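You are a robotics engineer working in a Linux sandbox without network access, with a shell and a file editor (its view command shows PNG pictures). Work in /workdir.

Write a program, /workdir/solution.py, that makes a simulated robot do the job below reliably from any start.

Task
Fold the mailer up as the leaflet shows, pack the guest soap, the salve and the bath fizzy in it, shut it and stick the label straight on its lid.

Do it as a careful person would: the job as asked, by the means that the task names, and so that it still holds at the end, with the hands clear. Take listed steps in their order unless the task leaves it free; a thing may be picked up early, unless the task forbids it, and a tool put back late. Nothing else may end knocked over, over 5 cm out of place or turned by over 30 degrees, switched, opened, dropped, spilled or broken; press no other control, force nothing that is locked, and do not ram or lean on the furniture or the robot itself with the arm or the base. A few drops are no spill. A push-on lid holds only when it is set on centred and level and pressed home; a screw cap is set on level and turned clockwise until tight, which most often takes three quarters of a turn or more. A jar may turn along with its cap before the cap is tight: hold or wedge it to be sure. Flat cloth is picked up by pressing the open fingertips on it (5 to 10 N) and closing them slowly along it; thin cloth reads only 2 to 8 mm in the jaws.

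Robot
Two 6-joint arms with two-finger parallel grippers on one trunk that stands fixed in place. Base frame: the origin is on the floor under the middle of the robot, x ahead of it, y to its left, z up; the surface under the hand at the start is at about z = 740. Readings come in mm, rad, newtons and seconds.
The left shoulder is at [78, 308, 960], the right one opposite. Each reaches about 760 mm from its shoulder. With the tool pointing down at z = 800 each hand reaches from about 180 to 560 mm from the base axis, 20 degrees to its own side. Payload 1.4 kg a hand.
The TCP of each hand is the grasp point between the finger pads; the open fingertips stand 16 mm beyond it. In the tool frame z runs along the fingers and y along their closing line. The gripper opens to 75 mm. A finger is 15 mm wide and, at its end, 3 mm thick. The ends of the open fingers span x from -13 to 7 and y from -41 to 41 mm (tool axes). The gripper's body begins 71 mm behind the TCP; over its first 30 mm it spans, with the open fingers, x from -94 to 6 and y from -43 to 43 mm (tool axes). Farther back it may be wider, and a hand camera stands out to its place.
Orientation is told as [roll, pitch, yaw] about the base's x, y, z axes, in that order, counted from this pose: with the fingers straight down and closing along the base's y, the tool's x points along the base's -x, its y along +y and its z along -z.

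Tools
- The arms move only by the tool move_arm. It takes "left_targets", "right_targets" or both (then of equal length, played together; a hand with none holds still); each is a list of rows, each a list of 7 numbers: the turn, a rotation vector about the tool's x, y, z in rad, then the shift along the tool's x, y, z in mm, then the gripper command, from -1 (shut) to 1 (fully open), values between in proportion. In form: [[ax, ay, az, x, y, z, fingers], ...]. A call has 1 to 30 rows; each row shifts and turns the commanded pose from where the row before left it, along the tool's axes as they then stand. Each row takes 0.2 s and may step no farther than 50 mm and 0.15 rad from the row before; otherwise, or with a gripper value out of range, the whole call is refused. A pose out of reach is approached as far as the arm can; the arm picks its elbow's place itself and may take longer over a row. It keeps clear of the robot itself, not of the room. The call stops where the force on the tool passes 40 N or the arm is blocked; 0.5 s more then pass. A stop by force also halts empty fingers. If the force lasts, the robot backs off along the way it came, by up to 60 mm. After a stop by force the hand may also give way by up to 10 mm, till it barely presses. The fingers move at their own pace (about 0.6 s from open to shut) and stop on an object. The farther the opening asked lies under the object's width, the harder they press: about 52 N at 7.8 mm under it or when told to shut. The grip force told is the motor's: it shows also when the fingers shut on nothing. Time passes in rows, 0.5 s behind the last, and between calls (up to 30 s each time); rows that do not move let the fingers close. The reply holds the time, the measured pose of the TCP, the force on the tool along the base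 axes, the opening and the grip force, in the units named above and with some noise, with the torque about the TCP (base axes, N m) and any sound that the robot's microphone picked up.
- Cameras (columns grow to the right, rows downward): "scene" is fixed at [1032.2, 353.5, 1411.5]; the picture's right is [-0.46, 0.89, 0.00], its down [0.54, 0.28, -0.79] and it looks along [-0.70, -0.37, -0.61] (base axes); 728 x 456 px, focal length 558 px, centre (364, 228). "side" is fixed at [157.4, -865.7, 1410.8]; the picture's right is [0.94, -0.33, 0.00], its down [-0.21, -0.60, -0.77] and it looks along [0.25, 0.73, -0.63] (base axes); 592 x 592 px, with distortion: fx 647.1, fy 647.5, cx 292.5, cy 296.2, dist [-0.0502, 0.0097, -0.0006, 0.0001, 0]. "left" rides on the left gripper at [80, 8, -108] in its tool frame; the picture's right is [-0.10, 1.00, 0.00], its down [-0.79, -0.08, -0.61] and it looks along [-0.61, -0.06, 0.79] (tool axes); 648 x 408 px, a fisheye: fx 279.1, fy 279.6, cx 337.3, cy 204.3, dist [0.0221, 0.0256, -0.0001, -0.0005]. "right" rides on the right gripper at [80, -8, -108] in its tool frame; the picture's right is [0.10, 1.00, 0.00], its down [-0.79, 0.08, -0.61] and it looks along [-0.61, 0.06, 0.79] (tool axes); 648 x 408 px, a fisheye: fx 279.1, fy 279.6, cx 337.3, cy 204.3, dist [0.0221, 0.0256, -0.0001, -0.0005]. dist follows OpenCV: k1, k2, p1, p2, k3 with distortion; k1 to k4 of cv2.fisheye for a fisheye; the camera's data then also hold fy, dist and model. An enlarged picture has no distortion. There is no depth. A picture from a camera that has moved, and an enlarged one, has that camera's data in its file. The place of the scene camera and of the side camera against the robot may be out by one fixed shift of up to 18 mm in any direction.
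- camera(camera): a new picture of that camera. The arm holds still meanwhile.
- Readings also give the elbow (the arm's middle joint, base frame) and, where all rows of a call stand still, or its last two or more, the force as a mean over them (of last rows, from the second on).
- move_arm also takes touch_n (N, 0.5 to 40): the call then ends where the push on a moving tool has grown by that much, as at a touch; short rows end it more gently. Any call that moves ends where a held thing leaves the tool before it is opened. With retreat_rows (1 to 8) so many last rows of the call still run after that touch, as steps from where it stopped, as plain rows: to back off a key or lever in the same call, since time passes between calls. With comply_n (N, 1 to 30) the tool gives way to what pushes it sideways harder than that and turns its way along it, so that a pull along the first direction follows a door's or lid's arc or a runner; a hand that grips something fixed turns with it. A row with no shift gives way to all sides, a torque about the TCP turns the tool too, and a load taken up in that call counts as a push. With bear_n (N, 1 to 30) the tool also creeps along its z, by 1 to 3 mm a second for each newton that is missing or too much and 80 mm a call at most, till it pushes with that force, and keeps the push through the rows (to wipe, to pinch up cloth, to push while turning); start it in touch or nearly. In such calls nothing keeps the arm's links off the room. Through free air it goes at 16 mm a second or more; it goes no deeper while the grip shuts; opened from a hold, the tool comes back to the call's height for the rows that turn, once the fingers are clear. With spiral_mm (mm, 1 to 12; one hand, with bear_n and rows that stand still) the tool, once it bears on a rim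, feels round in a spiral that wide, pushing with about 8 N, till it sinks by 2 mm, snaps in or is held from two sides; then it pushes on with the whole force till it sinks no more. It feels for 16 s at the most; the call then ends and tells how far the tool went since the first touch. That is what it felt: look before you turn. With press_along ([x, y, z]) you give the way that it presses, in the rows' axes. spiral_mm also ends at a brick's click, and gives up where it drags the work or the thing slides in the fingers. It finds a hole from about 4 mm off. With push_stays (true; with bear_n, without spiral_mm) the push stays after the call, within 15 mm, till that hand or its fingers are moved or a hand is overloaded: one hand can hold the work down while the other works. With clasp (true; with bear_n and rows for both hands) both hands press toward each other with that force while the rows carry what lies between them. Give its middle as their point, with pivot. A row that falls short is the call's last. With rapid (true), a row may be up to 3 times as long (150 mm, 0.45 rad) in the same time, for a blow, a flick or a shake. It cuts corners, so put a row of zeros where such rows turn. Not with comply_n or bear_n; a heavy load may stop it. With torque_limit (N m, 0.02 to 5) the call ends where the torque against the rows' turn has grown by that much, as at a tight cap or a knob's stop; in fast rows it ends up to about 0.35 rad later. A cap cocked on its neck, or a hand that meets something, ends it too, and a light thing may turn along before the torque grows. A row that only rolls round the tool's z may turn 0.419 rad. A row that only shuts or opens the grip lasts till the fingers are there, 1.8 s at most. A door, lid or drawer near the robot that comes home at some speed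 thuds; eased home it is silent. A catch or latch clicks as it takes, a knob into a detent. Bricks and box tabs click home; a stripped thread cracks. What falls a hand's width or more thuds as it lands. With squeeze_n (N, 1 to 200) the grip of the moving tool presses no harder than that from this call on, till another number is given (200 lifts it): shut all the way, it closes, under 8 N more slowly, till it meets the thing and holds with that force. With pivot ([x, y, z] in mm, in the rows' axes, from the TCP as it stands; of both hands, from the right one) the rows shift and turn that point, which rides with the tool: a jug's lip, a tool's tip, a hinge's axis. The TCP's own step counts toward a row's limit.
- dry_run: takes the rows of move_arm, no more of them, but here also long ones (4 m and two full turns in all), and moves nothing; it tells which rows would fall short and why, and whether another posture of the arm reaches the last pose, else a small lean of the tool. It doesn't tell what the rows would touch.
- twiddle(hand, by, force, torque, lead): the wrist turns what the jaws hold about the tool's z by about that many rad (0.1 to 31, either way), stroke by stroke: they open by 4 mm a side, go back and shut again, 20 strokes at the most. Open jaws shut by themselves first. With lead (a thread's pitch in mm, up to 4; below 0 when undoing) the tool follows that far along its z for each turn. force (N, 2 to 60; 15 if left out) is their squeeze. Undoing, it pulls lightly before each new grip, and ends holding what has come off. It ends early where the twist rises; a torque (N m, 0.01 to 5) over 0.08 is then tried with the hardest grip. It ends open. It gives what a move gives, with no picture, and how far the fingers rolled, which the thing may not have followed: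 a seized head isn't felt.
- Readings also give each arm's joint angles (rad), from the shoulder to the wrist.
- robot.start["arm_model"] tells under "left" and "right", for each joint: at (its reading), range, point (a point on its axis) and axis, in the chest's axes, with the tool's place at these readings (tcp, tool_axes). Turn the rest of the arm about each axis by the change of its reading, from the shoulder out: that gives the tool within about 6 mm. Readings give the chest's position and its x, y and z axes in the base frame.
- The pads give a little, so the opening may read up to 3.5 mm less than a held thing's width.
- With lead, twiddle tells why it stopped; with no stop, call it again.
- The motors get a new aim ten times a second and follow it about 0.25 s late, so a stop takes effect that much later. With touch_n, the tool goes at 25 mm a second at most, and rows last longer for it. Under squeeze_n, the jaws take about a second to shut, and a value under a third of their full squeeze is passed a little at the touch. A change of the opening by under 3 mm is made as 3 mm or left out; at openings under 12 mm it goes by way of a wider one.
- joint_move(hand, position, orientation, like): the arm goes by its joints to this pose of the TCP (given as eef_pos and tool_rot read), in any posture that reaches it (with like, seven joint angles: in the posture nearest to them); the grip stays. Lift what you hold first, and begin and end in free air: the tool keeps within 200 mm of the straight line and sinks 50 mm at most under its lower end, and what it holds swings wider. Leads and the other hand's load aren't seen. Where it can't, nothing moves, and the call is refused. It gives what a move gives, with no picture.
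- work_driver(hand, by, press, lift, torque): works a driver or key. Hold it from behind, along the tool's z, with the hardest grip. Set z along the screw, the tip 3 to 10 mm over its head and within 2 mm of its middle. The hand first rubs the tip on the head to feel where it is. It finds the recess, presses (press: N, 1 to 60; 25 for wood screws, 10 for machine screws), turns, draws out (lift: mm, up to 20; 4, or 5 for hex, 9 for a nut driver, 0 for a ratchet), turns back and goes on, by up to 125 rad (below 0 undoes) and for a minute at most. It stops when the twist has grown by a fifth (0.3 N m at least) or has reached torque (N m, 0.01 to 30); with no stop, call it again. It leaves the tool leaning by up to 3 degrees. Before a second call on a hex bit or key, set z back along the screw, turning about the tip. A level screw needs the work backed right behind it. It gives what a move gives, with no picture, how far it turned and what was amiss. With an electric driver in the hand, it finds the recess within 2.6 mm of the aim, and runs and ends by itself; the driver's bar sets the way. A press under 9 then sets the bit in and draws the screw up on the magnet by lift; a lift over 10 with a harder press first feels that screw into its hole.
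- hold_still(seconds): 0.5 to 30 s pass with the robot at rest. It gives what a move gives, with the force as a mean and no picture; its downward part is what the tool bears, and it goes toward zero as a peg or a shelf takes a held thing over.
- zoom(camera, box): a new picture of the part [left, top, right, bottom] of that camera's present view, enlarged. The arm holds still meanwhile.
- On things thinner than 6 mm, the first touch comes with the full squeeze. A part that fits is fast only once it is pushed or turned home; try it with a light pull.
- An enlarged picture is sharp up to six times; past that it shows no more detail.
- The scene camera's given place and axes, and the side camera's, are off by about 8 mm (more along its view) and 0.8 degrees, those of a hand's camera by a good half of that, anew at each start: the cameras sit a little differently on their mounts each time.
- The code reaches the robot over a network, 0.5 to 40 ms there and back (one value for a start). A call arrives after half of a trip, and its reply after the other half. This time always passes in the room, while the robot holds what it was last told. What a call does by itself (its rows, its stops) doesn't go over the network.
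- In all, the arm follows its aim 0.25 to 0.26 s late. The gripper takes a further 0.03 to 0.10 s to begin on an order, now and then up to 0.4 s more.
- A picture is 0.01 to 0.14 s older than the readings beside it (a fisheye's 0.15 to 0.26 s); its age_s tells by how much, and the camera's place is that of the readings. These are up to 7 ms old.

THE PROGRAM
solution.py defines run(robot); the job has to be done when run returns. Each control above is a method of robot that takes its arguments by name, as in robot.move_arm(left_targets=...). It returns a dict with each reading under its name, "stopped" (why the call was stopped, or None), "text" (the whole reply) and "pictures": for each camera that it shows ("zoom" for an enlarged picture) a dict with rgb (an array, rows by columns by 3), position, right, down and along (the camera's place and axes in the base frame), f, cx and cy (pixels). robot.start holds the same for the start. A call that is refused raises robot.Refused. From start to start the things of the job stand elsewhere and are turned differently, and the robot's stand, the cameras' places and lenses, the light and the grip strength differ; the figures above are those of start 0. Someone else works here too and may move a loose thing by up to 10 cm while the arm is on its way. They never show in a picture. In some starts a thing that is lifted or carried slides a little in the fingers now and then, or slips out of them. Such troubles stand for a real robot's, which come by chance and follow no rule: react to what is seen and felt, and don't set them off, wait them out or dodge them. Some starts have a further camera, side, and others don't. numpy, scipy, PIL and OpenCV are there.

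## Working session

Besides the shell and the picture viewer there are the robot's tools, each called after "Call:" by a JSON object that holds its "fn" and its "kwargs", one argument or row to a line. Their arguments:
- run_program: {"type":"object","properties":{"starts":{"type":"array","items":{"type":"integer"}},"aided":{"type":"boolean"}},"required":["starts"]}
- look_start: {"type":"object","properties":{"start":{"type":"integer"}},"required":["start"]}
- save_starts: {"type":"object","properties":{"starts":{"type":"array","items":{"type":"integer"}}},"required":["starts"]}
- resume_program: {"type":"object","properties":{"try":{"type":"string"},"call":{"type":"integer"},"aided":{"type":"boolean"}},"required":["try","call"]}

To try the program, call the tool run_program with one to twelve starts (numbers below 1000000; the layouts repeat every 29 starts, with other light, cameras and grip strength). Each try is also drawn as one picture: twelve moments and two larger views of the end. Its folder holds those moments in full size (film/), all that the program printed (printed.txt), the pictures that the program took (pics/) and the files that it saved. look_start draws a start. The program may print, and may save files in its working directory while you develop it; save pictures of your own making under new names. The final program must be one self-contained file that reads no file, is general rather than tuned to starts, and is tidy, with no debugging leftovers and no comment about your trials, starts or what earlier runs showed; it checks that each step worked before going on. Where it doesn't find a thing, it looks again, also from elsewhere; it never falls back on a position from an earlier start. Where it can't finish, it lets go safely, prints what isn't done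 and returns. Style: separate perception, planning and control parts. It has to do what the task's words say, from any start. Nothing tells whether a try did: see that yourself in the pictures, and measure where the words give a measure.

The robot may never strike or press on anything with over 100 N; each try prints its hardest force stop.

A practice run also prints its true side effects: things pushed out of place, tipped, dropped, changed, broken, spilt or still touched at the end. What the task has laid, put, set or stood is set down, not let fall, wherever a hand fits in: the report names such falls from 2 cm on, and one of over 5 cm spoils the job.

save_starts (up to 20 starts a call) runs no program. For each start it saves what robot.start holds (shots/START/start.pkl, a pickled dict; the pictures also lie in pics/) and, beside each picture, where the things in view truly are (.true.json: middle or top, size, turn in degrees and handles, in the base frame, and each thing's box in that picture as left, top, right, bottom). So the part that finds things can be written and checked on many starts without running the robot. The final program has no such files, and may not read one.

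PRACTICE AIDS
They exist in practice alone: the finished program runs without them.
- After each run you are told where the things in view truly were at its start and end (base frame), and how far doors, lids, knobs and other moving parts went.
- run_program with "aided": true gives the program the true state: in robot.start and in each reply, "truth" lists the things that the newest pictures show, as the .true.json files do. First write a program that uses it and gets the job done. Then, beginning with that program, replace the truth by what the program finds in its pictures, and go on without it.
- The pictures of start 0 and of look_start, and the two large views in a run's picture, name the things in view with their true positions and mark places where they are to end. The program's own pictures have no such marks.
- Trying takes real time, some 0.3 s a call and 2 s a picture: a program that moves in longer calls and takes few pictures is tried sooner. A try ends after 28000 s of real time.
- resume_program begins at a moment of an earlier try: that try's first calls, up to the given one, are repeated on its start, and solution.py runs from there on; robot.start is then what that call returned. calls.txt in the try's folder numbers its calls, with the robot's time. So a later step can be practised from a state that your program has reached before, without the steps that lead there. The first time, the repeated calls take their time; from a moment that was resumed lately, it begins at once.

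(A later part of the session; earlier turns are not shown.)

Call:
{"fn": "resume_program", "kwargs": {
  "try": "040_start3",
  "call": 130,
  "aided": true
}}

```text
start 3: the program ran to its end; ended at 285 s after 40 calls; force stops 2, the hardest at 53 N; side effects: wj mailer front is still touched; picture: runs/041_start3/film.png
truly, at the start (base frame, mm): mailer middle [417.0, -44.0, 741.0], turned -102.0 degrees; guest soap middle [525.0, 282.0, 757.0], turned 115.0 degrees; mailer inside top [420.0, -45.0, 743.0], turned -102.0 degrees; salve middle [602.0, 278.0, 756.0], turned 107.0 degrees; bath fizzy middle [620.0, 357.0, 756.0], turned -68.0 degrees; label middle [502.0, -438.0, 815.0], turned -72.0 degrees; body wash bottle middle [249.0, 667.0, 1155.0], turned 3.0 degrees; body wash bottle middle [368.0, 668.0, 1155.0], turned -3.0 degrees; body lotion bottle middle [249.0, 666.0, 842.0], turned 0.0 degrees; body wash bottle middle [309.0, 713.0, 1155.0], turned -1.0 degrees; body lotion bottle middle [132.0, 661.0, 842.0], turned 1.0 degrees; body lotion bottle middle [367.0, 664.0, 842.0], turned 1.0 degrees; body lotion bottle middle [310.0, 706.0, 842.0], turned 7.0 degrees; body wash bottle middle [426.0, 713.0, 1155.0], turned 7.0 degrees; body wash bottle middle [485.0, 672.0, 1155.0], turned 0.0 degrees; body lotion bottle middle [74.0, 706.0, 842.0], turned 5.0 degrees
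truly, at the end (base frame, mm): mailer middle [374.0, -25.0, 743.0], turned -87.0 degrees; guest soap middle [525.0, 282.0, 757.0], turned 115.0 degrees; mailer inside top [378.0, -24.0, 744.0], turned -87.0 degrees; salve middle [602.0, 278.0, 756.0], turned 107.0 degrees; bath fizzy middle [620.0, 357.0, 756.0], turned -68.0 degrees; label middle [502.0, -438.0, 815.0], turned -72.0 degrees; mailer right front ear middle [324.0, -147.0, 769.0], turned to 0.2 degrees (shut 90.0, open 0.0); mailer front wall middle [319.0, -27.0, 771.0], turned to 92.0 degrees (shut 90.0, open 0.0); mailer left inner wall middle [369.0, 88.0, 813.0], turned to 63.2 degrees (shut 90.0, open 0.0); mailer left front ear middle [339.0, 69.0, 770.0], turned to 88.1 degrees (shut 90.0, open 0.0); mailer left wall top middle [368.0, 110.0, 793.0], turned to 27.2 degrees (shut 90.0, open 0.0); mailer right outer wall middle [380.0, -152.0, 742.0], turned to 0.8 degrees (shut 90.0, open 0.0); mailer left outer wall middle [369.0, 92.0, 766.0], turned to 51.6 degrees (shut 90.0, open 0.0); mailer right wall top middle [381.0, -184.0, 742.0], turned to 1.2 degrees (shut 90.0, open 0.0); mailer left back ear middle [416.0, 79.0, 779.0], turned to 74.2 degrees (shut 90.0, open 0.0); mailer right back ear middle [448.0, -141.0, 766.0], turned to -0.0 degrees (shut 90.0, open 0.0)
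truly, parts that move: mailer left lid wing turns from 90 (shut) to 0 (open) degrees: 1.9 at the start, 0.9 to 5.8 on the way, 0.9 at the end; mailer left back ear turns from 90 (shut) to 0 (open) degrees: -0 at the start, -0 to 128.5 on the way, 74.2 at the end; mailer front wall turns from 90 (shut) to 0 (open) degrees: 0.9 at the start, 0.9 to 92.6 on the way, 92 at the end; mailer lid turns from 90 (shut) to 0 (open) degrees: 0.6 at the start, -0.7 to 0.8 on the way, 0.4 at the end; mailer right front ear turns from 90 (shut) to 0 (open) degrees: 0.8 at the start, 0.2 to 0.8 on the way, 0.2 at the end; mailer tuck flap turns from 90 (shut) to 0 (open) degrees: 0 at the start, 0 to 0 on the way, 0 at the end; mailer left outer wall turns from 90 (shut) to 0 (open) degrees: 0 at the start, -1.5 to 90.7 on the way, 51.6 at the end; mailer back wall turns from 90 (shut) to 0 (open) degrees: 73.8 at the start, 61.2 to 73.8 on the way, 64 at the end
```

```bash
cd /workdir && ./last.sh 3 520
```

```text
runs/041_start3 10:48
observe [383. -25. 741. -86.   0.] {'front': 48.9}
held t211 #134 L[-153.9   95.3  128.6] F[ 1. -5.  1.] g30.0 R[ 46.  -43.8  38.7] F[-2.  5.  1.] g2.5 | lf=1 front=92 back=70 | box [381. -26. 742. -89.   0.]
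observe [381. -26. 742. -89.   0.] {'back': 70.5}
ear t225 #137 L[-70.4  38.8  36.3] F[-1. -2.  3.] g0.0 R[ 54.5 -58.1  38.5] F[-1.  2.  1.] g2.5 | lbe=128 front=92 back=64 lf=1 | box [379. -28. 741. -89.   0.]
observe [379. -28. 741. -89.   0.] {'front': 92.1}
ear t241 #141 L[-72.7 -25.7  27. ] F[-4. -3.  1.] g0.0 R[ 53.3 -57.3  38.3] F[ 2. -2.  2.] g2.5 | lfe=141 front=92 lbe=74 back=64 | box [379. -31. 741. -90.   0.]
CHECKPOINT ears call 143
observe [378. -31. 742. -90.   0.] {}
rolled up t250 #146 L[-213.     0.    68.9] F[ 0. -3.  1.] g40.0 R[ 57.3 -55.   45.6] F[-3.  3.  3.] g2.5 | front=92 ro=2 rt=3 lbe=74 lfe=86 | box [377. -31. 754. -89.   5.]
pinch t254 #148 L[-180.9    0.9   46.3] F[-0.  2. -0.] g2.2 R[ 44.9 -55.9  41.2] F[ 1. -2.  3.] g2.5 | li=19 lt=17 front=91 lo=18 lfe=83 ro=1 lbe=74 rt=1 | box [377. -23. 743. -89.   1.]
raised t264 #150 L[-93.6  -1.7 100.2] F[-9.  1. -5.] g2.2 R[ 48.4 -55.   40. ] F[ 2. -1.  2.] g3.4 | li=5 lt=6 front=92 lo=90 lfe=90 lbe=91 ro=1 lf=1 rt=1 | box [380. -25. 748. -89.   5.]
left t266 #152 L[-152.8   -7.7  118.2] F[ 1. -2. -3.] g19.9 R[ 47.6 -56.5  40.2] F[-0. -1.  4.] g2.5 | li=6 front=92 lt=4 ro=1 lo=50 lfe=88 rt=1 lbe=74 lf=1 | box [375. -25. 743. -89.   1.]
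observe [375. -25. 743. -89.   1.] {}
CHECKPOINT raised call 154
0 L[-104.1  -15.    66.8] F[-7. -3.  4.] g58.0 | lt=33 li=18 lfe=90 lo=90 front=92 lbe=94 ro=1 rt=1 lf=1 | box [377. -29. 742. -89.   0.]
1 L[-92.3 -13.3  52.8] F[-3.  0.  8.] g58.2 | lt=55 lfe=90 lo=90 li=36 front=92 lbe=99 ro=1 rt=1 lf=1 | box [377. -29. 742. -89.   0.]
2 L[-82.6 -12.   52. ] F[-5. -4.  6.] g48.2 | lt=52 lfe=90 li=45 lo=90 front=92 lbe=99 ro=1 rt=1 lf=1 | box [377. -29. 742. -89.   0.]
3 L[-77.7 -10.8  46.5] F[-3. -1.  9.] g37.2 | lt=37 li=80 lfe=99 lo=91 front=92 lbe=95 ro=1 rt=1 back=64 | box [377. -29. 742. -89.   0.]
4 L[-78.3 -11.1  42.4] F[-8. -2. 22.] g31.9 | lt=26 li=101 lfe=90 lo=90 front=92 lbe=92 ro=1 rt=1 back=64 | box [378. -30. 742. -89.   0.]
5 L[-80.6 -12.7  38.3] F[-13.  -6.  31.] g28.6 | lt=23 li=108 lfe=90 lo=90 front=92 lbe=91 ro=1 rt=1 back=64 | box [378. -30. 741. -89.   0.]
   [165] stopped in row 1 (left hand): the force on the tool passed its limit at 47 N (the readings are from after the stop); the commanded pose is now the measured one
6 L[-79.  -10.6  44.7] F[-7. -2. 19.] g28.6 | lt=22 li=108 lfe=90 lo=90 front=92 lbe=90 ro=1 rt=1 back=64 | box [378. -30. 741. -89.   0.]
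   [166] stopped in row 4 (left hand): the force on the tool passed its limit at 53 N (the readings are from after the stop); the commanded pose is now the measured one
7 L[-79.5 -10.6  44.3] F[-3. -2. 17.] g27.4 | lt=21 li=112 lfe=90 lo=90 front=92 lbe=90 ro=1 rt=1 back=64 | box [378. -30. 742. -89.   0.]
   [169] stopped in row 4 (left hand): the held thing left the tool; the commanded pose is now the measured one
done t285 #169 L[-98.1 -50.8 101.6] F[-1.  0.  0.] g29.7 R[ 54.1 -53.6  39.5] F[-1. -0.  0.] g2.5 | front=92 li=63 lfe=88 lt=27 ro=1 lo=52 rt=1 lbe=74 | box [374. -25. 743. -87.   1.]
```

View /workdir/tmp/m.png

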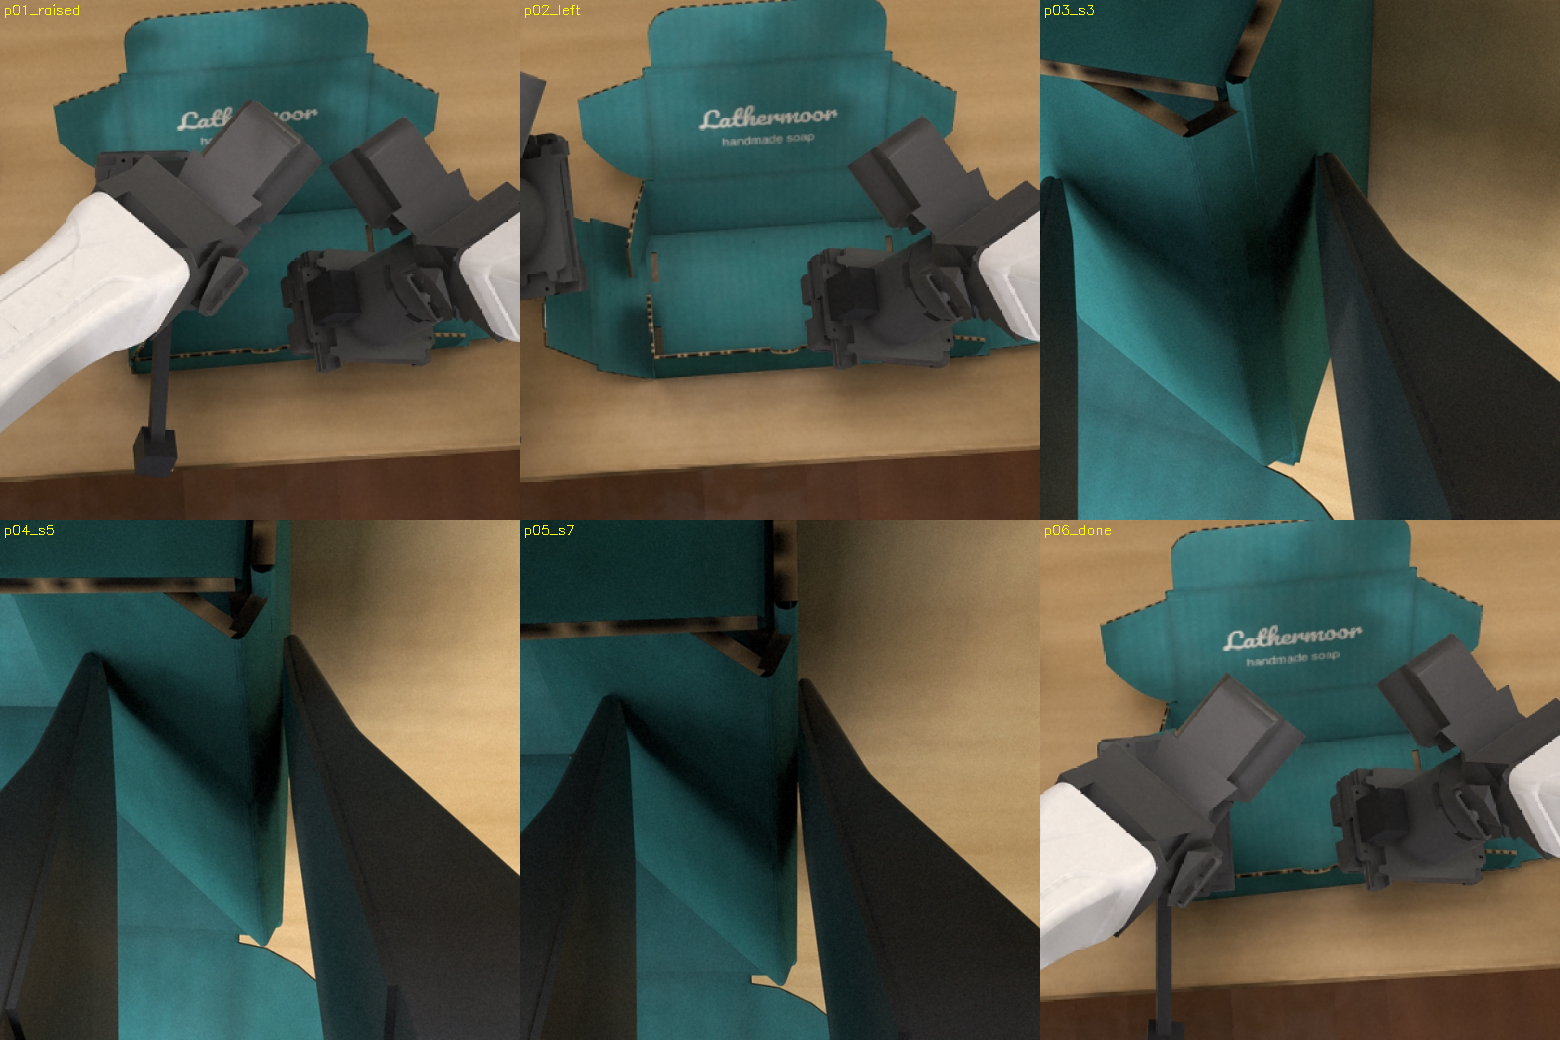

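```bash
cd /workdir
cut -c1-220 runs/039_start3/log.txt; cut -c1-220 runs/040_start3/log.txt; cat tmp/d7.py; cat des.py; wc sim.py; grep -n "springref\|set_\|plast\|rest" sim.py | head -20
```

```text
observe [335. -22. 742. -90.   0.]
pin left (30, 172) 0 [16, 0] 20
lift t113 #93 L[-29.3 166.    1.3] F[-3.  1. 20.] g0.0 R[126.9 174.5  26.2] F[-1.  3. -0.] g40.0 | rf=8 | box [335. -22. 742. -90.   0.]
pin left (10, -20) 0 [0, -8] 21
heave 6 (0, 50) ((88.0), 24) t140 #100 L[-13.6 -24.    1.1] F[ 2. -1. 14.] g0.0 R[108.   54.8 114.4] F[-0.  2.  2.] g2.8 | rf=28 back=84 lid=3 | box [335. -19. 742. -88.   0.]
handover t156 #106 L[-106.8  134.7   88.5] F[-2.  8. -2.] g14.3 R[105.9 130.6  92.9] F[-2. -6.  1.] g2.8 | rf=26 lid=2 back=45 | box [381. -28. 742. -89.   0.]
observe [380. -28. 741. -88.   0.]
pin right (30, -90) 0 [0, -32] 17
heave 18 ((47.52), 10) ((136.0), 0) t182 #116 L[-104.7  -34.5   83. ] F[3. 2. 6.] g2.0 R[ 32.6 -94.2   1.2] F[ 1. -3. 15.] g0.0 | lf=-3 lid=3 rf=24 | box [380. -24. 741. -85.   0.]
CHECKPOINT second call 119
tilt t192 #122 L[-105.6  133.3  104. ] F[  2. -10.   2.] g2.0 R[ 67.5 -95.2  98.4] F[-3.  2. -1.] g64.4 | lf=6 rfe=1 front=1 back=65 ro=2 | box [384. -24. 763. -87.  16.]
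catch t197 #124 L[-106.    89.6  119.4] F[-0.  4. -1.] g2.0 R[ 63.2 -71.6  39.1] F[-1. -1. -3.] g3.1 | lf=4 rfe=1 front=57 ro=2 lid=1 | box [379. -21. 748. -88.   5.]
up t202 #127 L[-145.1   90.2  128.2] F[-0. -0. -1.] g30.0 R[ 66.9 -48.1  42.3] F[ 2. -3.  2.] g3.1 | lf=1 front=90 ro=2 | box [386. -24. 749. -88.   5.]
let go t205 #128 L[-145.1   90.2  128.2] F[ 1. -1. -2.] g30.0 R[ 65.1 -76.5  78.3] F[-0.  1. -3.] g40.0 | lf=1 front=48 ro=1 | box [384. -25. 741. -86.   0.]
observe [384. -25. 741. -86.   0.]
pin left (70, 18) 0 [40, 0] 16
front t222 #137 L[-69.7  17.5   6. ] F[-4. -2. 21.] g0.0 R[ 76.3 -21.1  40. ] F[-0. -8. 16.] g40.3 | front=86 back=71 | box [397. -30. 741. -79.   0.]
CHECKPOINT walls call 141
observe [397. -30. 741. -79.   0.]
pin right (100, 0) 0 [8, 0] 19
ear t251 #154 L[-71.5  37.7  35.1] F[-2. -2.  4.] g0.0 R[102.1  -5.5   1.3] F[-0.  0. 15.] g0.0 | lbe=128 back=64 lf=1 | box [396. -32. 742. -79.   0.]
ear t268 #158 L[-70.2 -26.7  30.5] F[-3. -1.  0.] g0.0 R[102.6  -5.4   1.3] F[ 1. -0. 14.] g0.0 | lfe=-1 lbe=74 front=37 | box [397. -32. 741. -79.   0.]
observe [397. -32. 742. -79.   0.]
pin left (60, 0) -45 [16, -8] 20
ear t297 #174 L[-65.5  -3.1   2.4] F[-2. -0. 21.] g0.0 R[70.  42.7 39.1] F[0. 0. 3.] g0.0 | rbe=-2 lbe=74 lfe=-1 back=41 front=38 rf=24 | box [398. -31. 741. -79.   0.]
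ear t313 #178 L[-65.5  -3.    2.4] F[-2. -0. 20.] g0.0 R[ 71.1 -59.   42.2] F[ 1. -3.  1.] g0.0 | rfe=132 lbe=74 lfe=-1 front=39 back=41 | box [398. -31. 741. -79.   0.]
ears t322 #181 L[-356.8  -37.4  217.3] F[ 1. -1. -1.] g0.0 R[ 250.3 -157.   217.4] F[-1. -0. -2.] g0.0 | rfe=76 lfe=-1 front=39 lbe=74 | box [398. -31. 741. -79.   0.]
CHECKPOINT ears call 183
observe [398. -31. 741. -79.   0.]
rolled up t340 #190 L[-214.1    1.8   67.9] F[ 0. -3.  2.] g40.0 R[ 56.9 -56.8  42.5] F[-2.  4. -3.] g0.0 | rfe=76 front=34 lbe=74 lfe=-1 lf=1 | box [402. -25. 741. -78.   0.]
pinch t344 #193 L[-181.9    0.5   46.7] F[-1.  4. -2.] g0.0 R[ 48.1 -55.3  37.9] F[ 2. -3.  1.] g0.0 | rfe=76 front=34 lbe=74 lfe=-1 lf=1 | box [402. -25. 741. -78.   0.]
raised t354 #195 L[-83.1   1.1 103.5] F[-4. -2.  0.] g0.0 R[ 48.1 -55.3  37.9] F[ 3. -3.  0.] g0.0 | rfe=76 front=34 lbe=74 lfe=-1 back=45 | box [402. -25. 741. -78.   0.]
left t356 #197 L[-152.3   -7.2  118.7] F[ 1. -0. -2.] g19.9 R[ 48.1 -55.3  37.9] F[ 3. -4.  1.] g0.0 | rfe=76 front=34 lbe=74 lfe=-1 lf=1 | box [402. -25. 741. -78.   0.]
CHECKPOINT raised call 199
rolled t364 #201 L[-93.8 -16.1  20.9] F[ 2.  2. -1.] g0.0 R[ 48.1 -55.3  37.9] F[ 1. -4.  1.] g0.0 | lfe=-1 rfe=76 front=34 lbe=74 back=45 | box [402. -25. 741. -78.   0.]
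done t367 #204 L[-94.8 -47.6 107.8] F[-1.  0. -1.] g30.0 R[ 48.1 -55.3  37.9] F[ 1. -3.  2.] g0.0 | rfe=76 front=34 lfe=-1 lbe=74 | box [402. -25. 741. -78.   0.]
tilt t192 #123 L[-105.6  133.5  104.3] F[ 2. -9.  1.] g2.0 R[ 67.7 -95.1  98. ] F[-3.  2. -0.] g64.4 | lf=6 rfe=1 front=1 back=65 ro=2 | box [384. -25. 763. -86.  16.]
catch t197 #125 L[-106.1   88.7  118.6] F[ 0.  4. -3.] g2.0 R[ 63.7 -71.5  39.1] F[-2. -2. -2.] g3.1 | lf=4 rfe=1 front=58 ro=1 lid=1 | box [379. -21. 747. -88.   4.]
up t202 #128 L[-144.8   90.4  128.6] F[ 1. -5.  1.] g30.0 R[ 67.1 -47.9  42.4] F[ 1. -4.  3.] g3.1 | lf=1 front=91 ro=2 | box [386. -24. 749. -88.   4.]
observe [383. -25. 741. -86.   0.] {'front': 48.9, 'back': 71.0}
CHECKPOINT letgo call 130
pin left (70, 18) -15 [40, -8] 11
[ 72.  -74.8  31. ] R[ 72.6 -73.2  32.3] F[ 4. -3.  1.] g39.8 | front=49 back=72 ro=1 lf=1 | box [383. -25. 741. -86.   0.]
[ 72.  -67.8  39.6] R[ 72.5 -67.1  38.5] F[-1. -0. -6.] g40.0 | front=54 back=72 ro=1 lf=1 | box [383. -25. 741. -86.   0.]
[ 72.  -58.6  45.8] R[ 73.8 -59.2  45. ] F[ 2. -2. -3.] g40.0 | front=61 back=71 lf=1 | box [385. -26. 741. -85.   0.]
[ 72.  -47.7  47.7] R[ 75.4 -50.   47.9] F[ 1. -3. -0.] g40.0 | front=66 back=71 lf=1 | box [388. -27. 741. -83.   0.]
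[ 72.  -36.3  46.7] R[ 76.1 -39.8  47.7] F[ 4. -7.  1.] g40.0 | front=71 back=71 lf=1 | box [393. -29. 741. -81.   0.]
[ 72.  -25.2  44. ] R[ 76.3 -31.3  45.4] F[ 4. -8.  3.] g40.0 | front=77 back=71 | box [395. -29. 741. -80.   0.]
[ 72.  -14.8  39.8] R[ 76.  -22.5  41.6] F[ 2. -8.  3.] g40.3 | front=80 back=71 | box [399. -30. 741. -78.   0.]
[72.  -5.9 33.1] R[ 76.5 -22.8  39.2] F[-1. -5. 14.] g40.3 | front=80 back=71 | box [399. -30. 741. -78.   0.]
import sys; sys.path.insert(0,'/workdir')
from des import *
A={'front':49,'back':73,'right flap':22}
for b,f,l in (((383,-22,-86),(538,-426,-72),740),((390,-165,-90),(400,-510,-90),640))[:int(sys.argv[1])]:
    job=scene(b,f,l,angles=A); watch(job)
    job.take_front_wall('right',on_table(370,b[1],-90)); job.mark('held'); job.fold_ears('left'); job.fold_side('left'); job.roll_side('left')
"""design helpers"""
from sim import *
from scipy.optimize import differential_evolution
np.set_printoptions(suppress=True, linewidth=170, precision=1)
FLIP=np.diag([-1.,1,1,1])
def mir(h,p): return p if h=='right' else FLIP@p@MIRROR
class Geo:
    joint=1
    def __init__(s,box,**kw):
        s.s=Sim(box=box,**kw); s.B=on_table(*box); m=s.s.m; m.geom_margin[m.geom_contype>1]=.045; m.opt.enableflags=0; m.opt.disableflags|=int(mujoco.mjtDisableBit.mjDSBL_MIDPHASE); m.body_margin[m.geom_bodyid[m.geom_contype>1]]=.045
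        s.nm=[m.geom(i).name.rstrip('+-') for i in range(m.ngeom)]; s.q0=s.s.d.qpos.copy()
    def set(s,poses,angles):
        d=s.s.d; d.qpos[:]=s.q0; mg=99
        for i,h in enumerate(HANDS):
            if h in poses:
                p,g=poses[h]; p=s.B@p; d.qpos[8*i:8*i+6]=joint_angles(h,p)-[0,0,0,0,np.pi/2,0]; d.qpos[8*i+6:8*i+8]=g/2000; mg=min(mg,np.degrees(joint_margin(h,p)))
        for n,a in angles.items(): d.qpos[s.s.adr[s.s.names.index(n)]]=np.radians(a)
        mujoco.mj_kinematics(s.s.m,d); return mg
    def clear(s,poses,angles,ok=()):
        mg=s.set(poses,angles); m,d=s.s.m,s.s.d; mujoco.mj_collision(m,d); best=(30,''); ini=[h[0].upper() for h in poses]
        for (a,b),x in zip(d.contact.geom,d.contact.dist*1000):
            k=sorted((s.nm[a],s.nm[b])); x-=15*(k[1][0] in 'LR')+10*(k[1]=='beam')
            if x<best[0]:
                if k[0][0] in ini and (k[1][0] in ini or k[1][0] not in 'LR') and not any(u in k[0] and v in k[1] for u,v in ok): best=(x,'/'.join(k))
        return min(best,(mg*1.5,'joint')) if s.joint else best
def search(geos,make,bounds,ok=(),seed=0,it=25,pop=8):
    def f(x,v=False):
        r=min((*g.clear(p,a,ok),i) for p,a in make(x) for i,g in enumerate(geos))
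        return r if v else -r[0]
    r=differential_evolution(f,bounds,seed=seed,maxiter=it,popsize=pop,polish=False,tol=0); w=f(r.x,True)
    print(r.x.round(0),round(w[0],1),w[1:]); return r.x
WORK=[(380,-160,-90),(380,-10,-90)]; FLAT=[(290,-190,-90),(290,-10,-90),(335,-190,-90),(335,-10,-90)]
def margins(h,st,boxes):
    m,i,b=min((joint_margin(h,on_table(*b)@w.pose),i,b) for b in boxes for i,w in enumerate(for_hand(h,st)))
    return '' if m>.12 else f'!!margin {np.degrees(m):.0f} wp{i} {b} {np.degrees(joint_angles(h,on_table(*b)@for_hand(h,st)[i].pose)).round()}'
class D(Job):
    tips=False
    def __init__(s,**kw): s.sim=Sim(**kw); Job.__init__(s,s.sim); s.observe(); s.views=((-90,8),(0,8)); s.at=(60,0,70); s.span=190; s.boxes=WORK; s.snapping=()
    def observe(s,*a): s.box=on_table(*place_of(s.sim.frame())); s.angles=s.sim.angles()
    def snap(s,tag): s.sim.snap(tag,s.views,s.at,s.span,250)
    def mark(s,tag,*a):
        print(s.sim.report(tag,s.tips),*[f'{h[0]}{apply(inverse(s.box),s.rig.tip(h)[:3,3])} g{s.rig.gap(h)}' for h in HANDS if s.tips==h[0].upper()])
        if tag in s.snapping: s.snap(tag)
    def play(s,h,st,tag='',each=False,snaps=(),**o):
        s.travel({h:s.path(h,st[:1])[0][0]},st[0].opening)
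        for i,w in enumerate(st):
            s.go(h,[w],**o)
            if each and i>=each: print(' ',s.sim.report(f'{i}',h[0].upper()))
            if i in snaps or i-len(st) in snaps: s.snap(f'{tag}{i}')
        if tag: print(s.sim.report(tag),margins(h,st,s.boxes))
        return st
    def put(s,*b):
        a=s.sim.m.jnt_qposadr[s.sim.m.body('bottom').jntadr[0]]; s.sim.d.qpos[a:a+7]=[b[0]/1e3,b[1]/1e3,.74,cosd(b[2]/2),0,0,sind(b[2]/2)]; s.rig.wait(); s.observe()
def scene(box,feeder,leaf,tray=None,**kw):
    j=D(box=box,feeder=feeder,leaf=leaf,**{'k':1.6e-3,'mu':(1.7,.5,.5),**kw}); j.room=Room(on_table(*feeder),on_table(*(tray or (450,box[1]+350,0))),on_table(leaf,box[1],-90),100); return j
import traceback
def watch(job):
    mv=job.rig.move
    def f(paths,*a,**k):
        r=mv(paths,*a,**k); bad={k:v for k,v in job.sim.hits.items() if k[:3] in('LIM','FOR') or ('fin' not in k and v>.2)}
        if bad:
            fr=[x for x in traceback.extract_stack() if x.filename.endswith('lib.py')]
            print('   !',bad,'<'.join(x.name for x in fr[::-1]),fr[0].line[:50] if fr else '',[np.degrees(joint_angles(h,p[-1][0])).round().astype(int).tolist() for h,p in paths.items()])
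            for k in bad: del job.sim.hits[k]
        return r
    job.rig.move=f
  149   790 13754 sim.py
61:            s.cmd[h]=rest_pose(h); s.g[h]=0; s.d.qpos[8*i:8*i+6]=s.d.ctrl[8*i:8*i+6]=s.ik(h,s.cmd[h])
62:        s.plastic(0); mujoco.mj_forward(s.m,s.d)
81:    def plastic(s,dt):
91:            s.d.ctrl[:]=c0+(c1-c0)*(k+1)/n; mujoco.mj_step(s.m,s.d,10); s.plastic(.02)
122:        for _ in range(int(max(seconds-1,0)*10)): s.plastic(.1)
```

```bash
cd /workdir && sed -n 76,149p sim.py; cat tmp/d6.py; cat exp/e24.py
```

```text
                best=min(best,(round(1000*(mujoco.mj_geomDistance(s.m,s.d,A[i],B[k],.06,None) or .06)),s.m.geom(A[i]).name+'~'+s.m.geom(B[k]).name))
            out.append(best)
        return out
    def angles(s): return dict(zip(s.names,np.degrees(s.d.qpos[s.adr])))
    def frame(s,n='bottom'): b=s.d.body(n); return pose(b.xpos*1000,b.xmat.reshape(3,3))
    def plastic(s,dt):
        a=np.degrees(s.d.qpos[s.adr]); s.peak=np.maximum(s.peak,a); s.slow+=np.maximum(.12*a*(a>15)-s.slow,0)*dt/3
        s.m.qpos_spring[s.adr]=np.radians(np.clip((s.peak-10)*.9,0,(s.keep-.12)*s.peak)+s.slow)
        for h in HANDS:
            i=[s.names.index(f'{h} {n}') for n in('outer','top','inner')]
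            if abs(a[i[1:]].sum()-180)<4 and abs(a[i[0]]-90)<10: s.latched.add(h)
            if h in s.latched: s.m.qpos_spring[s.adr[i]]=np.pi/2; s.m.jnt_stiffness[s.jid[i]]=3; s.m.dof_damping[s.m.jnt_dofadr[s.jid[i]]]=.03
    def step(s,c1,n):
        c0=s.d.ctrl.copy(); f=np.zeros(6)
        for k in range(n):
            s.d.ctrl[:]=c0+(c1-c0)*(k+1)/n; mujoco.mj_step(s.m,s.d,10); s.plastic(.02)
            if k%10==9:
                for (x,nm),lim in zip(s.apart(),(NEAR,16)):
                    if x<lim: s.hits['LIMnear '+nm]=min(s.hits.get('LIMnear '+nm,99),x)
            if k%5==4:
                for i,(a,b) in enumerate(s.d.contact.geom):
                    if s.m.geom_contype[a]>1 or s.m.geom_contype[b]>1:
                        mujoco.mj_contactForce(s.m,s.d,i,f); key='/'.join(sorted(s.m.geom(g).name[:5] if 'fin' in s.m.geom(g).name else s.m.geom(g).name for g in(a,b))); s.hits[key]=max(s.hits.get(key,0),round(f[0],1))
    def reply(s):
        r={'stopped':None,'text':'','pictures':{},'clock':s.d.time}
        for i,h in enumerate(HANDS):
            q=s.d.qpos[8*i:8*i+6]+[0,0,0,0,np.pi/2,0]; t,P,D=arm_chain(q); tcp=as_right(h,t)@pose(-TIP_FROM_TCP); R=tcp[:3,:3]@np.diag([-1,1,-1.])
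            r[h+'_eef_pos']=tcp[:3,3]; r[h+'_tool_rot']=[np.arctan2(R[2,1],R[2,2]),-np.arcsin(R[2,0]),np.arctan2(R[1,0],R[0,0])]
            r[h+'_finger_gap']=round(s.d.qpos[8*i+6:8*i+8].sum()*1000,1); r[h+'_grip_force']=abs(s.d.actuator_force[8*i+6])
            w=-np.linalg.lstsq(np.c_[np.cross(D,t[:3,3]-P)/1000,D],s.d.actuator_force[8*i:8*i+6],rcond=None)[0]
            r[h+'_contact_force']=w[:3]*(1,SIDE[h],1); r[h+'_ft_torque']=w[3:]
            if np.linalg.norm(w[:3])>38: s.hits['FORCE '+h]=round(np.linalg.norm(w[:3]))
        return r
    def move_arm(s,left_targets=None,right_targets=None,squeeze_n=None,**o):
        T={'left':left_targets,'right':right_targets}; c=s.d.ctrl.copy()
        for k in range(len(left_targets or right_targets)):
            for i,h in enumerate(HANDS):
                if T[h]:
                    r=np.array(T[h][k]); assert np.linalg.norm(r[:3])<.15 and np.linalg.norm(r[3:6])<50,r
                    s.cmd[h]=s.cmd[h]@pose(-TIP_FROM_TCP)@pose(r[3:6],rotation(r[:3]))@pose(TIP_FROM_TCP)
                    c[8*i:8*i+6]=s.ik(h,s.cmd[h]); c[8*i+6:8*i+8]=(r[6]+1)*.01875-.004*(r[6]<=-1)
                    if squeeze_n: s.m.actuator_forcerange[8*i+6:8*i+8]=-min(squeeze_n,52),52
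            s.step(c,10)
        s.step(c,15); return s.reply()
    def hold_still(s,seconds):
        s.step(s.d.ctrl.copy(),int(min(seconds,1)*50))
        for _ in range(int(max(seconds-1,0)*10)): s.plastic(.1)
        s.d.time+=max(seconds-1,0); return s.reply()
    def cast(s,P,rays,shape,own=False,room=1):
        n=len(rays); gid=np.zeros(n,np.int32); dist=np.zeros(n); nor=np.zeros(3*n); vec=np.ascontiguousarray(rays@P[:3,:3].T)
        mujoco.mj_multiRay(s.m,s.d,P[:3,3]/1000,vec.ravel(),np.array([1,1,1,not own,room,0],np.uint8),1,-1,gid,dist,nor,n,5.)
        nor=nor.reshape(-1,3); sh=.72+.3*(nor@unit([-.45,.3,.8]))
        return (np.where(gid[:,None]<0,.5,s.m.geom_rgba[gid,:3]*sh[:,None]).clip(0,1)*255).reshape(*shape,3).astype(np.uint8),gid.reshape(shape)
    def picture(s,c,draw=True):
        p=dict(s.pic[c]); v=View(p); P=T=v.pose
        if c in HANDS: P=read_tip(s.reply(),c)@s.mount[c]; T=pose(s.off[c])@P
        p.update(position=P[:3,3],right=P[:3,0],down=P[:3,1],along=P[:3,2])
        if draw: p['rgb']=s.cast(T,v.local_rays(np.stack(np.meshgrid(*map(np.arange,v.size)),-1)),v.size[::-1],c in HANDS)[0]
        return p
    def camera(s,camera): return {'pictures':{camera:s.picture(camera)},'text':'','stopped':None}
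    def snap(s,tag,views=((-60,35),),at=(20,0,60),span=230,px=300):
        ims=[]; B=on_table(*place_of(s.frame()))
        for az,el in views:
            z=-np.array([cosd(az)*cosd(el),sind(az)*cosd(el),sind(el)]); x=unit(np.cross(z,[0,0,1])); P=B@pose(np.array(at)-800*z,np.array([x,np.cross(z,x),z]).T)
            u,w=np.meshgrid(np.linspace(-1,1,px),np.linspace(-.8,.8,int(px*.8)))
            im,g=s.cast(P,unit(np.c_[u.ravel()*span,w.ravel()*span,np.full(u.size,800)]),u.shape,room=0); b=s.m.geom_bodyid[g]
            im[1:,1:][(b[1:,1:]!=b[:-1,1:])|(b[1:,1:]!=b[1:,:-1])]=0; ims.append(im[:,:,::-1])
        im=np.ascontiguousarray(np.hstack(ims)); cv2.putText(im,tag,(4,14),0,.5,(255,255,255),1); s.film.append(im)
    def save(s,cols=3):
        f=s.film+[s.film[0]*0]*(-len(s.film)%cols); cv2.imwrite('/workdir/tmp/m.png',np.vstack([np.hstack(f[i:i+cols]) for i in range(0,len(f),cols)]))
    def report(s,tag,tips=False):
        ab=lambda n:''.join(w[0] for w in n.split()) if ' ' in n else n
        hits={k:v for k,v in s.hits.items() if v>0.2 and(tips==k[0] or 'fin0' not in k) or k[:3] in('LIM','FOR')}; s.hits={}
        return f"{tag} t{s.d.time:.0f} {place_of(s.frame()).round(1).tolist()} "+' '.join(f'{ab(k)}={v:.0f}' for k,v in s.angles().items() if abs(v)>2.5)+' | '+', '.join(f'{k} {v:g}' for k,v in hits.items())
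import sys; sys.path.insert(0,'/workdir')
from des import *
for b,f,l in (((335,-22,-90),(538,-426,-72),740),((310,-165,-90),(400,-510,-90),640))[:int(sys.argv[1])]:
    job=scene(b,f,l); watch(job)
    job.fold_walls(on_table(385,b[1],-90)); job.raise_front_wall(job.second); job.mark('let go'); job.fold_front_wall(); job.rest()
    for h in HANDS: job.fold_ears(h)
    job.mark('end')
Job.observe=true_observe; PEEK.update(('rolled up','raised','left','rolled','done','ears'))
def run(robot):
    job=begin(robot); rig=job.rig; true_room(job,(538,-426,-72),(576,303,112),715,250); job.observe()
    job.fold_walls(on_table(380,-35,-90)); checkpoint(job,'second')
    job.raise_front_wall(job.second); job.mark('let go','front')
    if job.angles['front']<25: return
    job.fold_front_wall(); job.rest(); checkpoint(job,'walls')
    for h in HANDS: job.fold_ears(h)
    job.mark('ears'); checkpoint(job,'ears')
    job.fold_side('left',on_table(370,-35,-90)); checkpoint(job,'raised'); job.roll_side('left')
```

```bash
cd /workdir && python3 - <<'E'
import re
s=open('sim.py').read()
old=s[s.index("        a=np.degrees(s.d.qpos[s.adr]); s.peak="):s.index("        for h in HANDS:\n            i=[s.names.index(f'{h} {n}')")]
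new='''        a=np.degrees(s.d.qpos[s.adr])
        if dt==0: s.rest=a.copy(); s.top=a.copy()
        up=.655*(a-12); s.top=np.where(up>s.rest,up,s.top); s.rest=np.minimum(np.maximum(s.rest,up),s.top-.55*np.maximum(s.top-a-1,0))
        s.m.qpos_spring[s.adr]=np.radians(s.rest)
'''
open('sim.py','w').write(s.replace(old,new))

s=open('src/45_folds.py').read()
old=s[s.index("class Heave:"):s.index("def catch_front_wall")]
new='''class Heave:
    """A hand pinches a lid flap and carries the back wall over with it.

    `start` and `end` hold the wall's and the flap's angle.  At no slant the fingers come from the
    side, at 90 degrees they would come from the tuck.
    """

    def __init__(self, slant, start, end):
        self.slant, self.start, self.end = slant, start, end
        self.sprung = (sprung_back(end[0]), np.clip(end[1], 12, 25))

    def hold(self, wall, flap, opening=0.0, newtons=0.0):
        spot = np.array([107, 175, CARD / 2])
        frames = panel_frames({"back": wall, "right flap": flap})
        flat = Waypoint(spot, -90, (90, 0), opening, newtons * frames["back"][:3, 2])
        return flat.but(pose=frames["right flap"] @ turn_about(spot, (0, 0, 1), self.slant) @ flat.pose)

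    def pull(self):
        return ([self.hold(*self.start, 14), self.hold(*self.start)]
                + [self.hold(wall, flap, newtons=wall / 24) for wall, flap in np.linspace(self.start, self.end, 8)])

    def relax(self):
        return [self.hold(*angles) for angles in np.linspace(self.end, self.sprung, 5)]

    def tilt(self):
        """The lid is leant back so far that the blank's front comes off the table."""
        wall = self.sprung[0] - 25
        return [self.hold(wall, np.interp(wall, *zip(self.start, self.end))).but((0, 0, 10))]

    def leave(self):
        return [self.hold(*self.sprung, 30).but(back=back) for back in (0, 40)]


def plan_heave(room, hand, box, wall, goal):
    """The heave that takes the back wall farthest on from this angle and lets go with the box at `goal`."""
    def usable(stroke, frame=box):
        return all(room.margin(hand, frame @ step.pose) > 9 for step in for_hand(hand, stroke))

    for end in np.arange(OVERFOLD, wall + 20, -4):
        for slant, last in itertools.product(range(-10, 55, 4), range(40 if end < 95 else 16, -1, -8)):
            heave = Heave(slant, None, (end, last))
            if usable([heave.hold(end, last)]) and usable(heave.leave(), goal):
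                for first in range(15, 41, 5) if wall else range(50, 66, 5):
                    heave.start = (wall, first)
                    if usable(heave.pull()) and usable([] if wall else heave.tilt(), goal):
                        return heave
    raise Failure("the lid's flap is out of reach")


'''
s=s.replace(old,new)
open('src/45_folds.py','w').write(s)
s=open('src/40_plan.py').read()
s=s.replace("OVERFOLD = 136.0 ","OVERFOLD = 142.0 ").replace("SPRING_BACK = 0.54  # the share of a fold that stays\n","")
s=s.replace("def grip(",'''def sprung_back(degrees):
    """Where a crease comes to rest after it was held at this angle."""
    return 0.655 * (degrees - 12)


def grip(''',1)
open('src/40_plan.py','w').write(s)
s=open('src/60_job.py').read()
old=s[s.index("        second = plan_heave(self.room, \"left\""):s.index("    def fold_front_wall")]
new='''        catch = catch_front_wall()
        self.do("left", catch[:1])
        self.go("right", first.tilt())
        self.mark("tilt", "back", "front")
        self.go("left", catch[1:3])
        self.go_both({"left": catch[3:], "right": [first.relax()[-1].but((0, 6, 0))]})
        self.mark("catch", "front")
        self.go("right", first.leave()[:1])
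        self.go("left", anchor_front_wall(0))
        self.observe("back")
        second = plan_heave(self.room, "right", self.box, self.angles["back"], self.box)
        self.go("right", [second.hold(*second.start, 30)])
        self.go("right", second.pull()[:2])
        self.go_both({"right": second.pull()[2:], "left": anchor_front_wall(0, 1, 2, 3, 3, 3, 2, 2)})
        self.rig.wait(SETTING_TIME)
        self.mark(f"heave {second.slant} {second.start} {second.end}", "back")
        self.go_both({"right": second.relax() + second.leave(), "left": anchor_front_wall(2, 1, 1, 0)}, 80)
        self.mark("let go", "back")
        self.go("left", [holding_front(92, *CAUGHT)])

'''
s=s.replace(old,new)
open('src/60_job.py','w').write(s)
E
python3 build.py; cat > tmp/h2.py <<'E'
import sys; sys.path.insert(0,'/workdir')
from des import *
for by in (-22,-165):
  room=Room(on_table(450,by-380,-90),on_table(450,by+350,0),on_table(680,by,-90),100); B=on_table(380,by,-90)
  h1=plan_heave(room,'right',on_table(325,by,-90),0,B); h=plan_heave(room,'right',B,40,B); print(by,vars(h1),vars(h))
  for ang in (50,58,66):
    row=[]
    for x,sl in ((66,14),(66,28),(66,40),(75,50)):
        p=B@for_hand('left',[holding_front(ang,38,0,x,sl)])[0].pose
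        fr=panel_frames({'back':143,'lid':6,'left flap':0}); ob=np.vstack([apply(B@fr[n],PANELS[n].samples()) for n in ('lid','tuck','left flap')])
        row.append((x,sl,round(room.margin('left',p)),round(gap_between(arm_balls('left',joint_angles('left',p),3),np.c_[ob,np.full(len(ob),2)]))))
    print(ang,row)
E
python3 tmp/h2.py | sed 's/np.float64//g'
```

```text
-22 {'slant': 10, 'start': (0, 50), 'end': ((102.0), 16), 'sprung': ((58.95), np.int64(16))} {'slant': 22, 'start': (40, 20), 'end': ((142.0), 0), 'sprung': ((85.15), np.int64(12))}
50 [(66, 14, 26, -5), (66, 28, 24, -6), (66, 40, 21, -3), (75, 50, 8, 6)]
58 [(66, 14, 47, -9), (66, 28, 42, -7), (66, 40, 32, -7), (75, 50, 22, -1)]
66 [(66, 14, 63, -11), (66, 28, 58, -11), (66, 40, 43, -12), (75, 50, 32, -6)]
-165 {'slant': 10, 'start': (0, 65), 'end': ((90.0), 40), 'sprung': ((51.09), np.int64(25))} {'slant': 30, 'start': (40, 40), 'end': ((122.0), 16), 'sprung': ((72.05), np.int64(16))}
50 [(66, 14, 26, -5), (66, 28, 24, -6), (66, 40, 21, -3), (75, 50, 22, 6)]
58 [(66, 14, 47, -9), (66, 28, 42, -7), (66, 40, 40, -7), (75, 50, 29, -1)]
66 [(66, 14, 63, -11), (66, 28, 61, -11), (66, 40, 57, -12), (75, 50, 32, -6)]
```

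```bash
cd /workdir && python3 - <<'E'
s=open('src/45_folds.py').read()
s=s.replace('''    def pull(self):
''','''    def approach(self):
        """Open fingers come round a flap that still lies in the lid's plane."""
        around = self.hold(*self.start, 64)
        around = around.but(self.hold(self.start[0], -self.start[1] / 2).pose[:3, 3] - around.pose[:3, 3])
        return [around.but(back=48), around, self.hold(*self.start, 14)]

    def pull(self):
''',1).replace("range(15, 41, 5) if wall","range(5, 41, 5) if wall").replace("np.clip(end[1], 12, 25)","np.clip(end[1], 5, 25)").replace("40 if end < 95 else 16","40 if end < 95 else 8")
old=s[s.index("def stand_front_wall"):s.index("def fold_front_wall")]
new='''def bend_front_wall():
    """The stroke that gives the caught wall a lasting bend, and the one that leaves it."""
    loose = holding_front(62, 38, 50, 66, 14).but((0, -8, -6))
    return [holding_front(78, 42, 0, 66, 14)], [loose.but(opening=0.0), loose, loose.but((0, -14, 45))]


def pin_front_wall(pin):
    """A pin on the front wall, which it has to lay flat on its way down."""
    radius = -56.5 - pin[1].pose[1, 3]
    return [pin[0].but((0, 20, 0))] + [pin[1].but((0, radius * (1 - cosd(angle)), radius * sind(angle)))
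                                       for angle in (55, 35, 15)] + pin[2:]


'''
s=s.replace(old,new)
open('src/45_folds.py','w').write(s)
s=open('src/60_job.py').read()
old=s[s.index("        self.go(\"right\", first.leave()[:1])"):s.index("    def fold_front_wall")]
new='''        bend, leave = bend_front_wall()
        self.go("left", bend)
        self.mark("bent", "front")
        self.go("left", leave, 80)
        self.go("right", first.relax()[-1:])
        self.observe("back")
        second = plan_heave(self.room, "left", self.box, self.angles["back"], self.box)
        self.do("left", second.approach())
        self.mark("handover", "back")
        self.go("right", first.leave(), 80)
        self.observe()
        self.angles["front"] = 0
        with self.pinned("right", [(x, -92) for x in (25, 50)], second.pull(), {"back": 115}, {"back": OVERFOLD}, way=pin_front_wall):
            self.heave("left", second)
        self.go("left", second.leave(), 80)
        self.mark("let go", "back")

    def raise_front_wall(self):
        self.observe()
        self.do("right", catch_front_wall() + [holding_front(75, 42, 0, 66, 14), holding_front(95, 40, 0, 66, 14)])
        self.mark("up", "front")

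'''
s=s.replace(old,new)
s=s.replace("*folds, against=(0, 0)):","*folds, against=(0, 0), way=list):").replace('''        self.do(hand, pin, 80)
        yield
        self.go(hand, pin[1::-1], 120)''','''        self.do(hand, way(pin), 80)
        yield
        self.go(hand, [step for step in way(pin)[::-1] if not step.force.any()], 120)''')
open('src/60_job.py','w').write(s)
E
python3 build.py; cat > tmp/d6.py <<'E'
import sys; sys.path.insert(0,'/workdir')
from des import *
for b,f,l in (((335,-22,-90),(538,-426,-72),740),((310,-165,-90),(400,-510,-90),640))[:int(sys.argv[1])]:
    job=scene(b,f,l); watch(job)
    job.fold_walls(on_table(385,b[1],-90)); job.raise_front_wall(); job.fold_ears('left'); job.fold_side('left'); job.roll_side('left')
E
time python3 tmp/d6.py 1 | sed 's/np.float64//g' | cut -c1-220
```

```text
pin left (30, 172) 0 [16, 0] 20
lift t16 [335.1, -22.1, -90.0] rf=13 | 
pin left (10, -20) 15 [0, -8] 21
heave 10 (0, 50) ((94.0), 24) t34 [335.8, -17.1, -86.0] back=82 lid=13 rf=33 | 
tilt t50 [385.8, -15.7, -87.6] back=37 rf=41 | 
catch t55 [396.0, -13.0, -87.9] front=59 back=47 lid=8 rf=28 | 
bent t56 [395.5, -12.7, -88.2] front=74 back=46 lid=8 rf=28 | 
   ! {'LIMIT left 4': 0, 'LIMIT left 3': 0, 'FORCE left': 98} travel<do<fold_walls self.do("left", second.approach()) [[10, 75, 14, 92, 54, -26]]
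   ! {'LIMIT left 3': 0, 'FORCE left': 45} go_both<go<do<fold_walls self.do("left", second.approach()) [[13, 69, 32, 78, 54, -22]]
handover t68 [386.5, -6.5, -90.5] front=41 back=45 lid=9 lf=20 rf=25 | Lfin2/tuck 1.7, Lfin3/tuck 1.7
   ! {'FORCE left': 40} go_both<go<fold_walls self.go("right", first.leave(), 80) [[-1, 38, 101, 13, 25, -24]]
pin right (25, -92) 15 [40, -32] 3
   ! {'FORCE left': 38} travel<do<pinned<__enter__<fold_walls with self.pinned("right", [(x, -92) for x in (25,  [[51, 9, 158, -38, 89, -55]]
   ! {'LIMnear Rbody~beam': 9, 'LIMnear Rwrist~beam': 6, 'FORCE right': 39} go_both<go<do<pinned<__enter__<fold_walls with self.pinned("right", [(x, -92) for x in (25,  [[55, 35, 162, -62, 91, -51]]
   ! {'LIMnear Rwrist~beam': 6} go_both<go<heave<fold_walls self.heave("left", second) [[32, 29, 171, -81, 69, -68]]
heave 42 ((46.24528670124772), 40) ((142.0), 0) t86 [380.3, -18.8, -89.0] back=136 lid=6 lbe=-5 rbe=-5 rf=23 | Lfin1/left flap 2.3, LIMnear Rwrist~beam 6
   ! {'LIMnear Rwrist~beam': 6} go_both<go<heave<fold_walls self.heave("left", second) [[14, 29, 100, 34, 45, -61]]
   ! {'LIMnear Rbody~beam': 9} go_both<go<pinned<__exit__<fold_walls with self.pinned("right", [(x, -92) for x in (25,  [[51, 9, 158, -38, 89, -55]]
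let go t91 [378.7, -19.0, -89.6] front=18 back=81 lbe=-4 lf=8 rbe=-4 rf=23 | 
up t97 [404.1, -20.7, -90.4] front=62 back=80 lbe=-4 lf=8 rbe=-4 rf=23 | 
ear t109 [424.2, -29.9, -94.5] front=43 back=86 lbe=111 lf=8 rbe=-4 rf=23 | 
   ! {'LIMnear Lfin2-~Rbody': 13, 'LIMnear Lfin2+~Rbody': 6, 'LIMnear Lfin3+~Rbody': 0} go_both<go<do<fold_ears self.do(hand, push) [[38, 35, 101, 34, 76, -55]]
ear t125 [445.9, -43.1, -97.4] front=24 back=80 lbe=65 lf=8 rbe=-4 rf=23 | Lfin3/Rbody 1.8, LIMnear Lfin3+~Rbody 0
   ! {'LIMnear Lfin2+~Rbody': 5, 'LIMnear Lfin2-~Rbody': 16} go_both<go<fold_ears self.go(hand, leave, 80) [[19, 17, 104, 50, 68, -48]]
rolled up t132 [445.9, -43.1, -97.4] front=24 back=80 lbe=65 lf=8 rbe=-4 rf=23 | 
pinch t135 [445.9, -43.1, -97.4] front=24 back=80 lbe=65 lf=8 rbe=-4 rf=23 | 
   ! {'LIMnear Lwrist~Rj5': 21} go_both<go<fold_side self.go(hand, raise_wing()) [[39, 38, 83, 39, 110, 26]]
raised t144 [445.9, -43.1, -97.4] front=24 back=80 lbe=65 lf=8 rbe=-4 rf=23 | LIMnear Lwrist~Rj5 21
left t146 [445.9, -43.1, -97.4] front=24 back=80 lbe=65 lf=8 rbe=-4 rf=23 | 
rolled t153 [445.9, -43.1, -97.4] front=24 back=80 lbe=65 lf=9 rbe=-4 rf=23 | 
done t155 [445.9, -43.1, -97.4] front=24 back=80 lbe=65 lf=9 rbe=-4 rf=23 | 
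real	0m15.818s
user	0m15.453s
sys	0m0.155s
```

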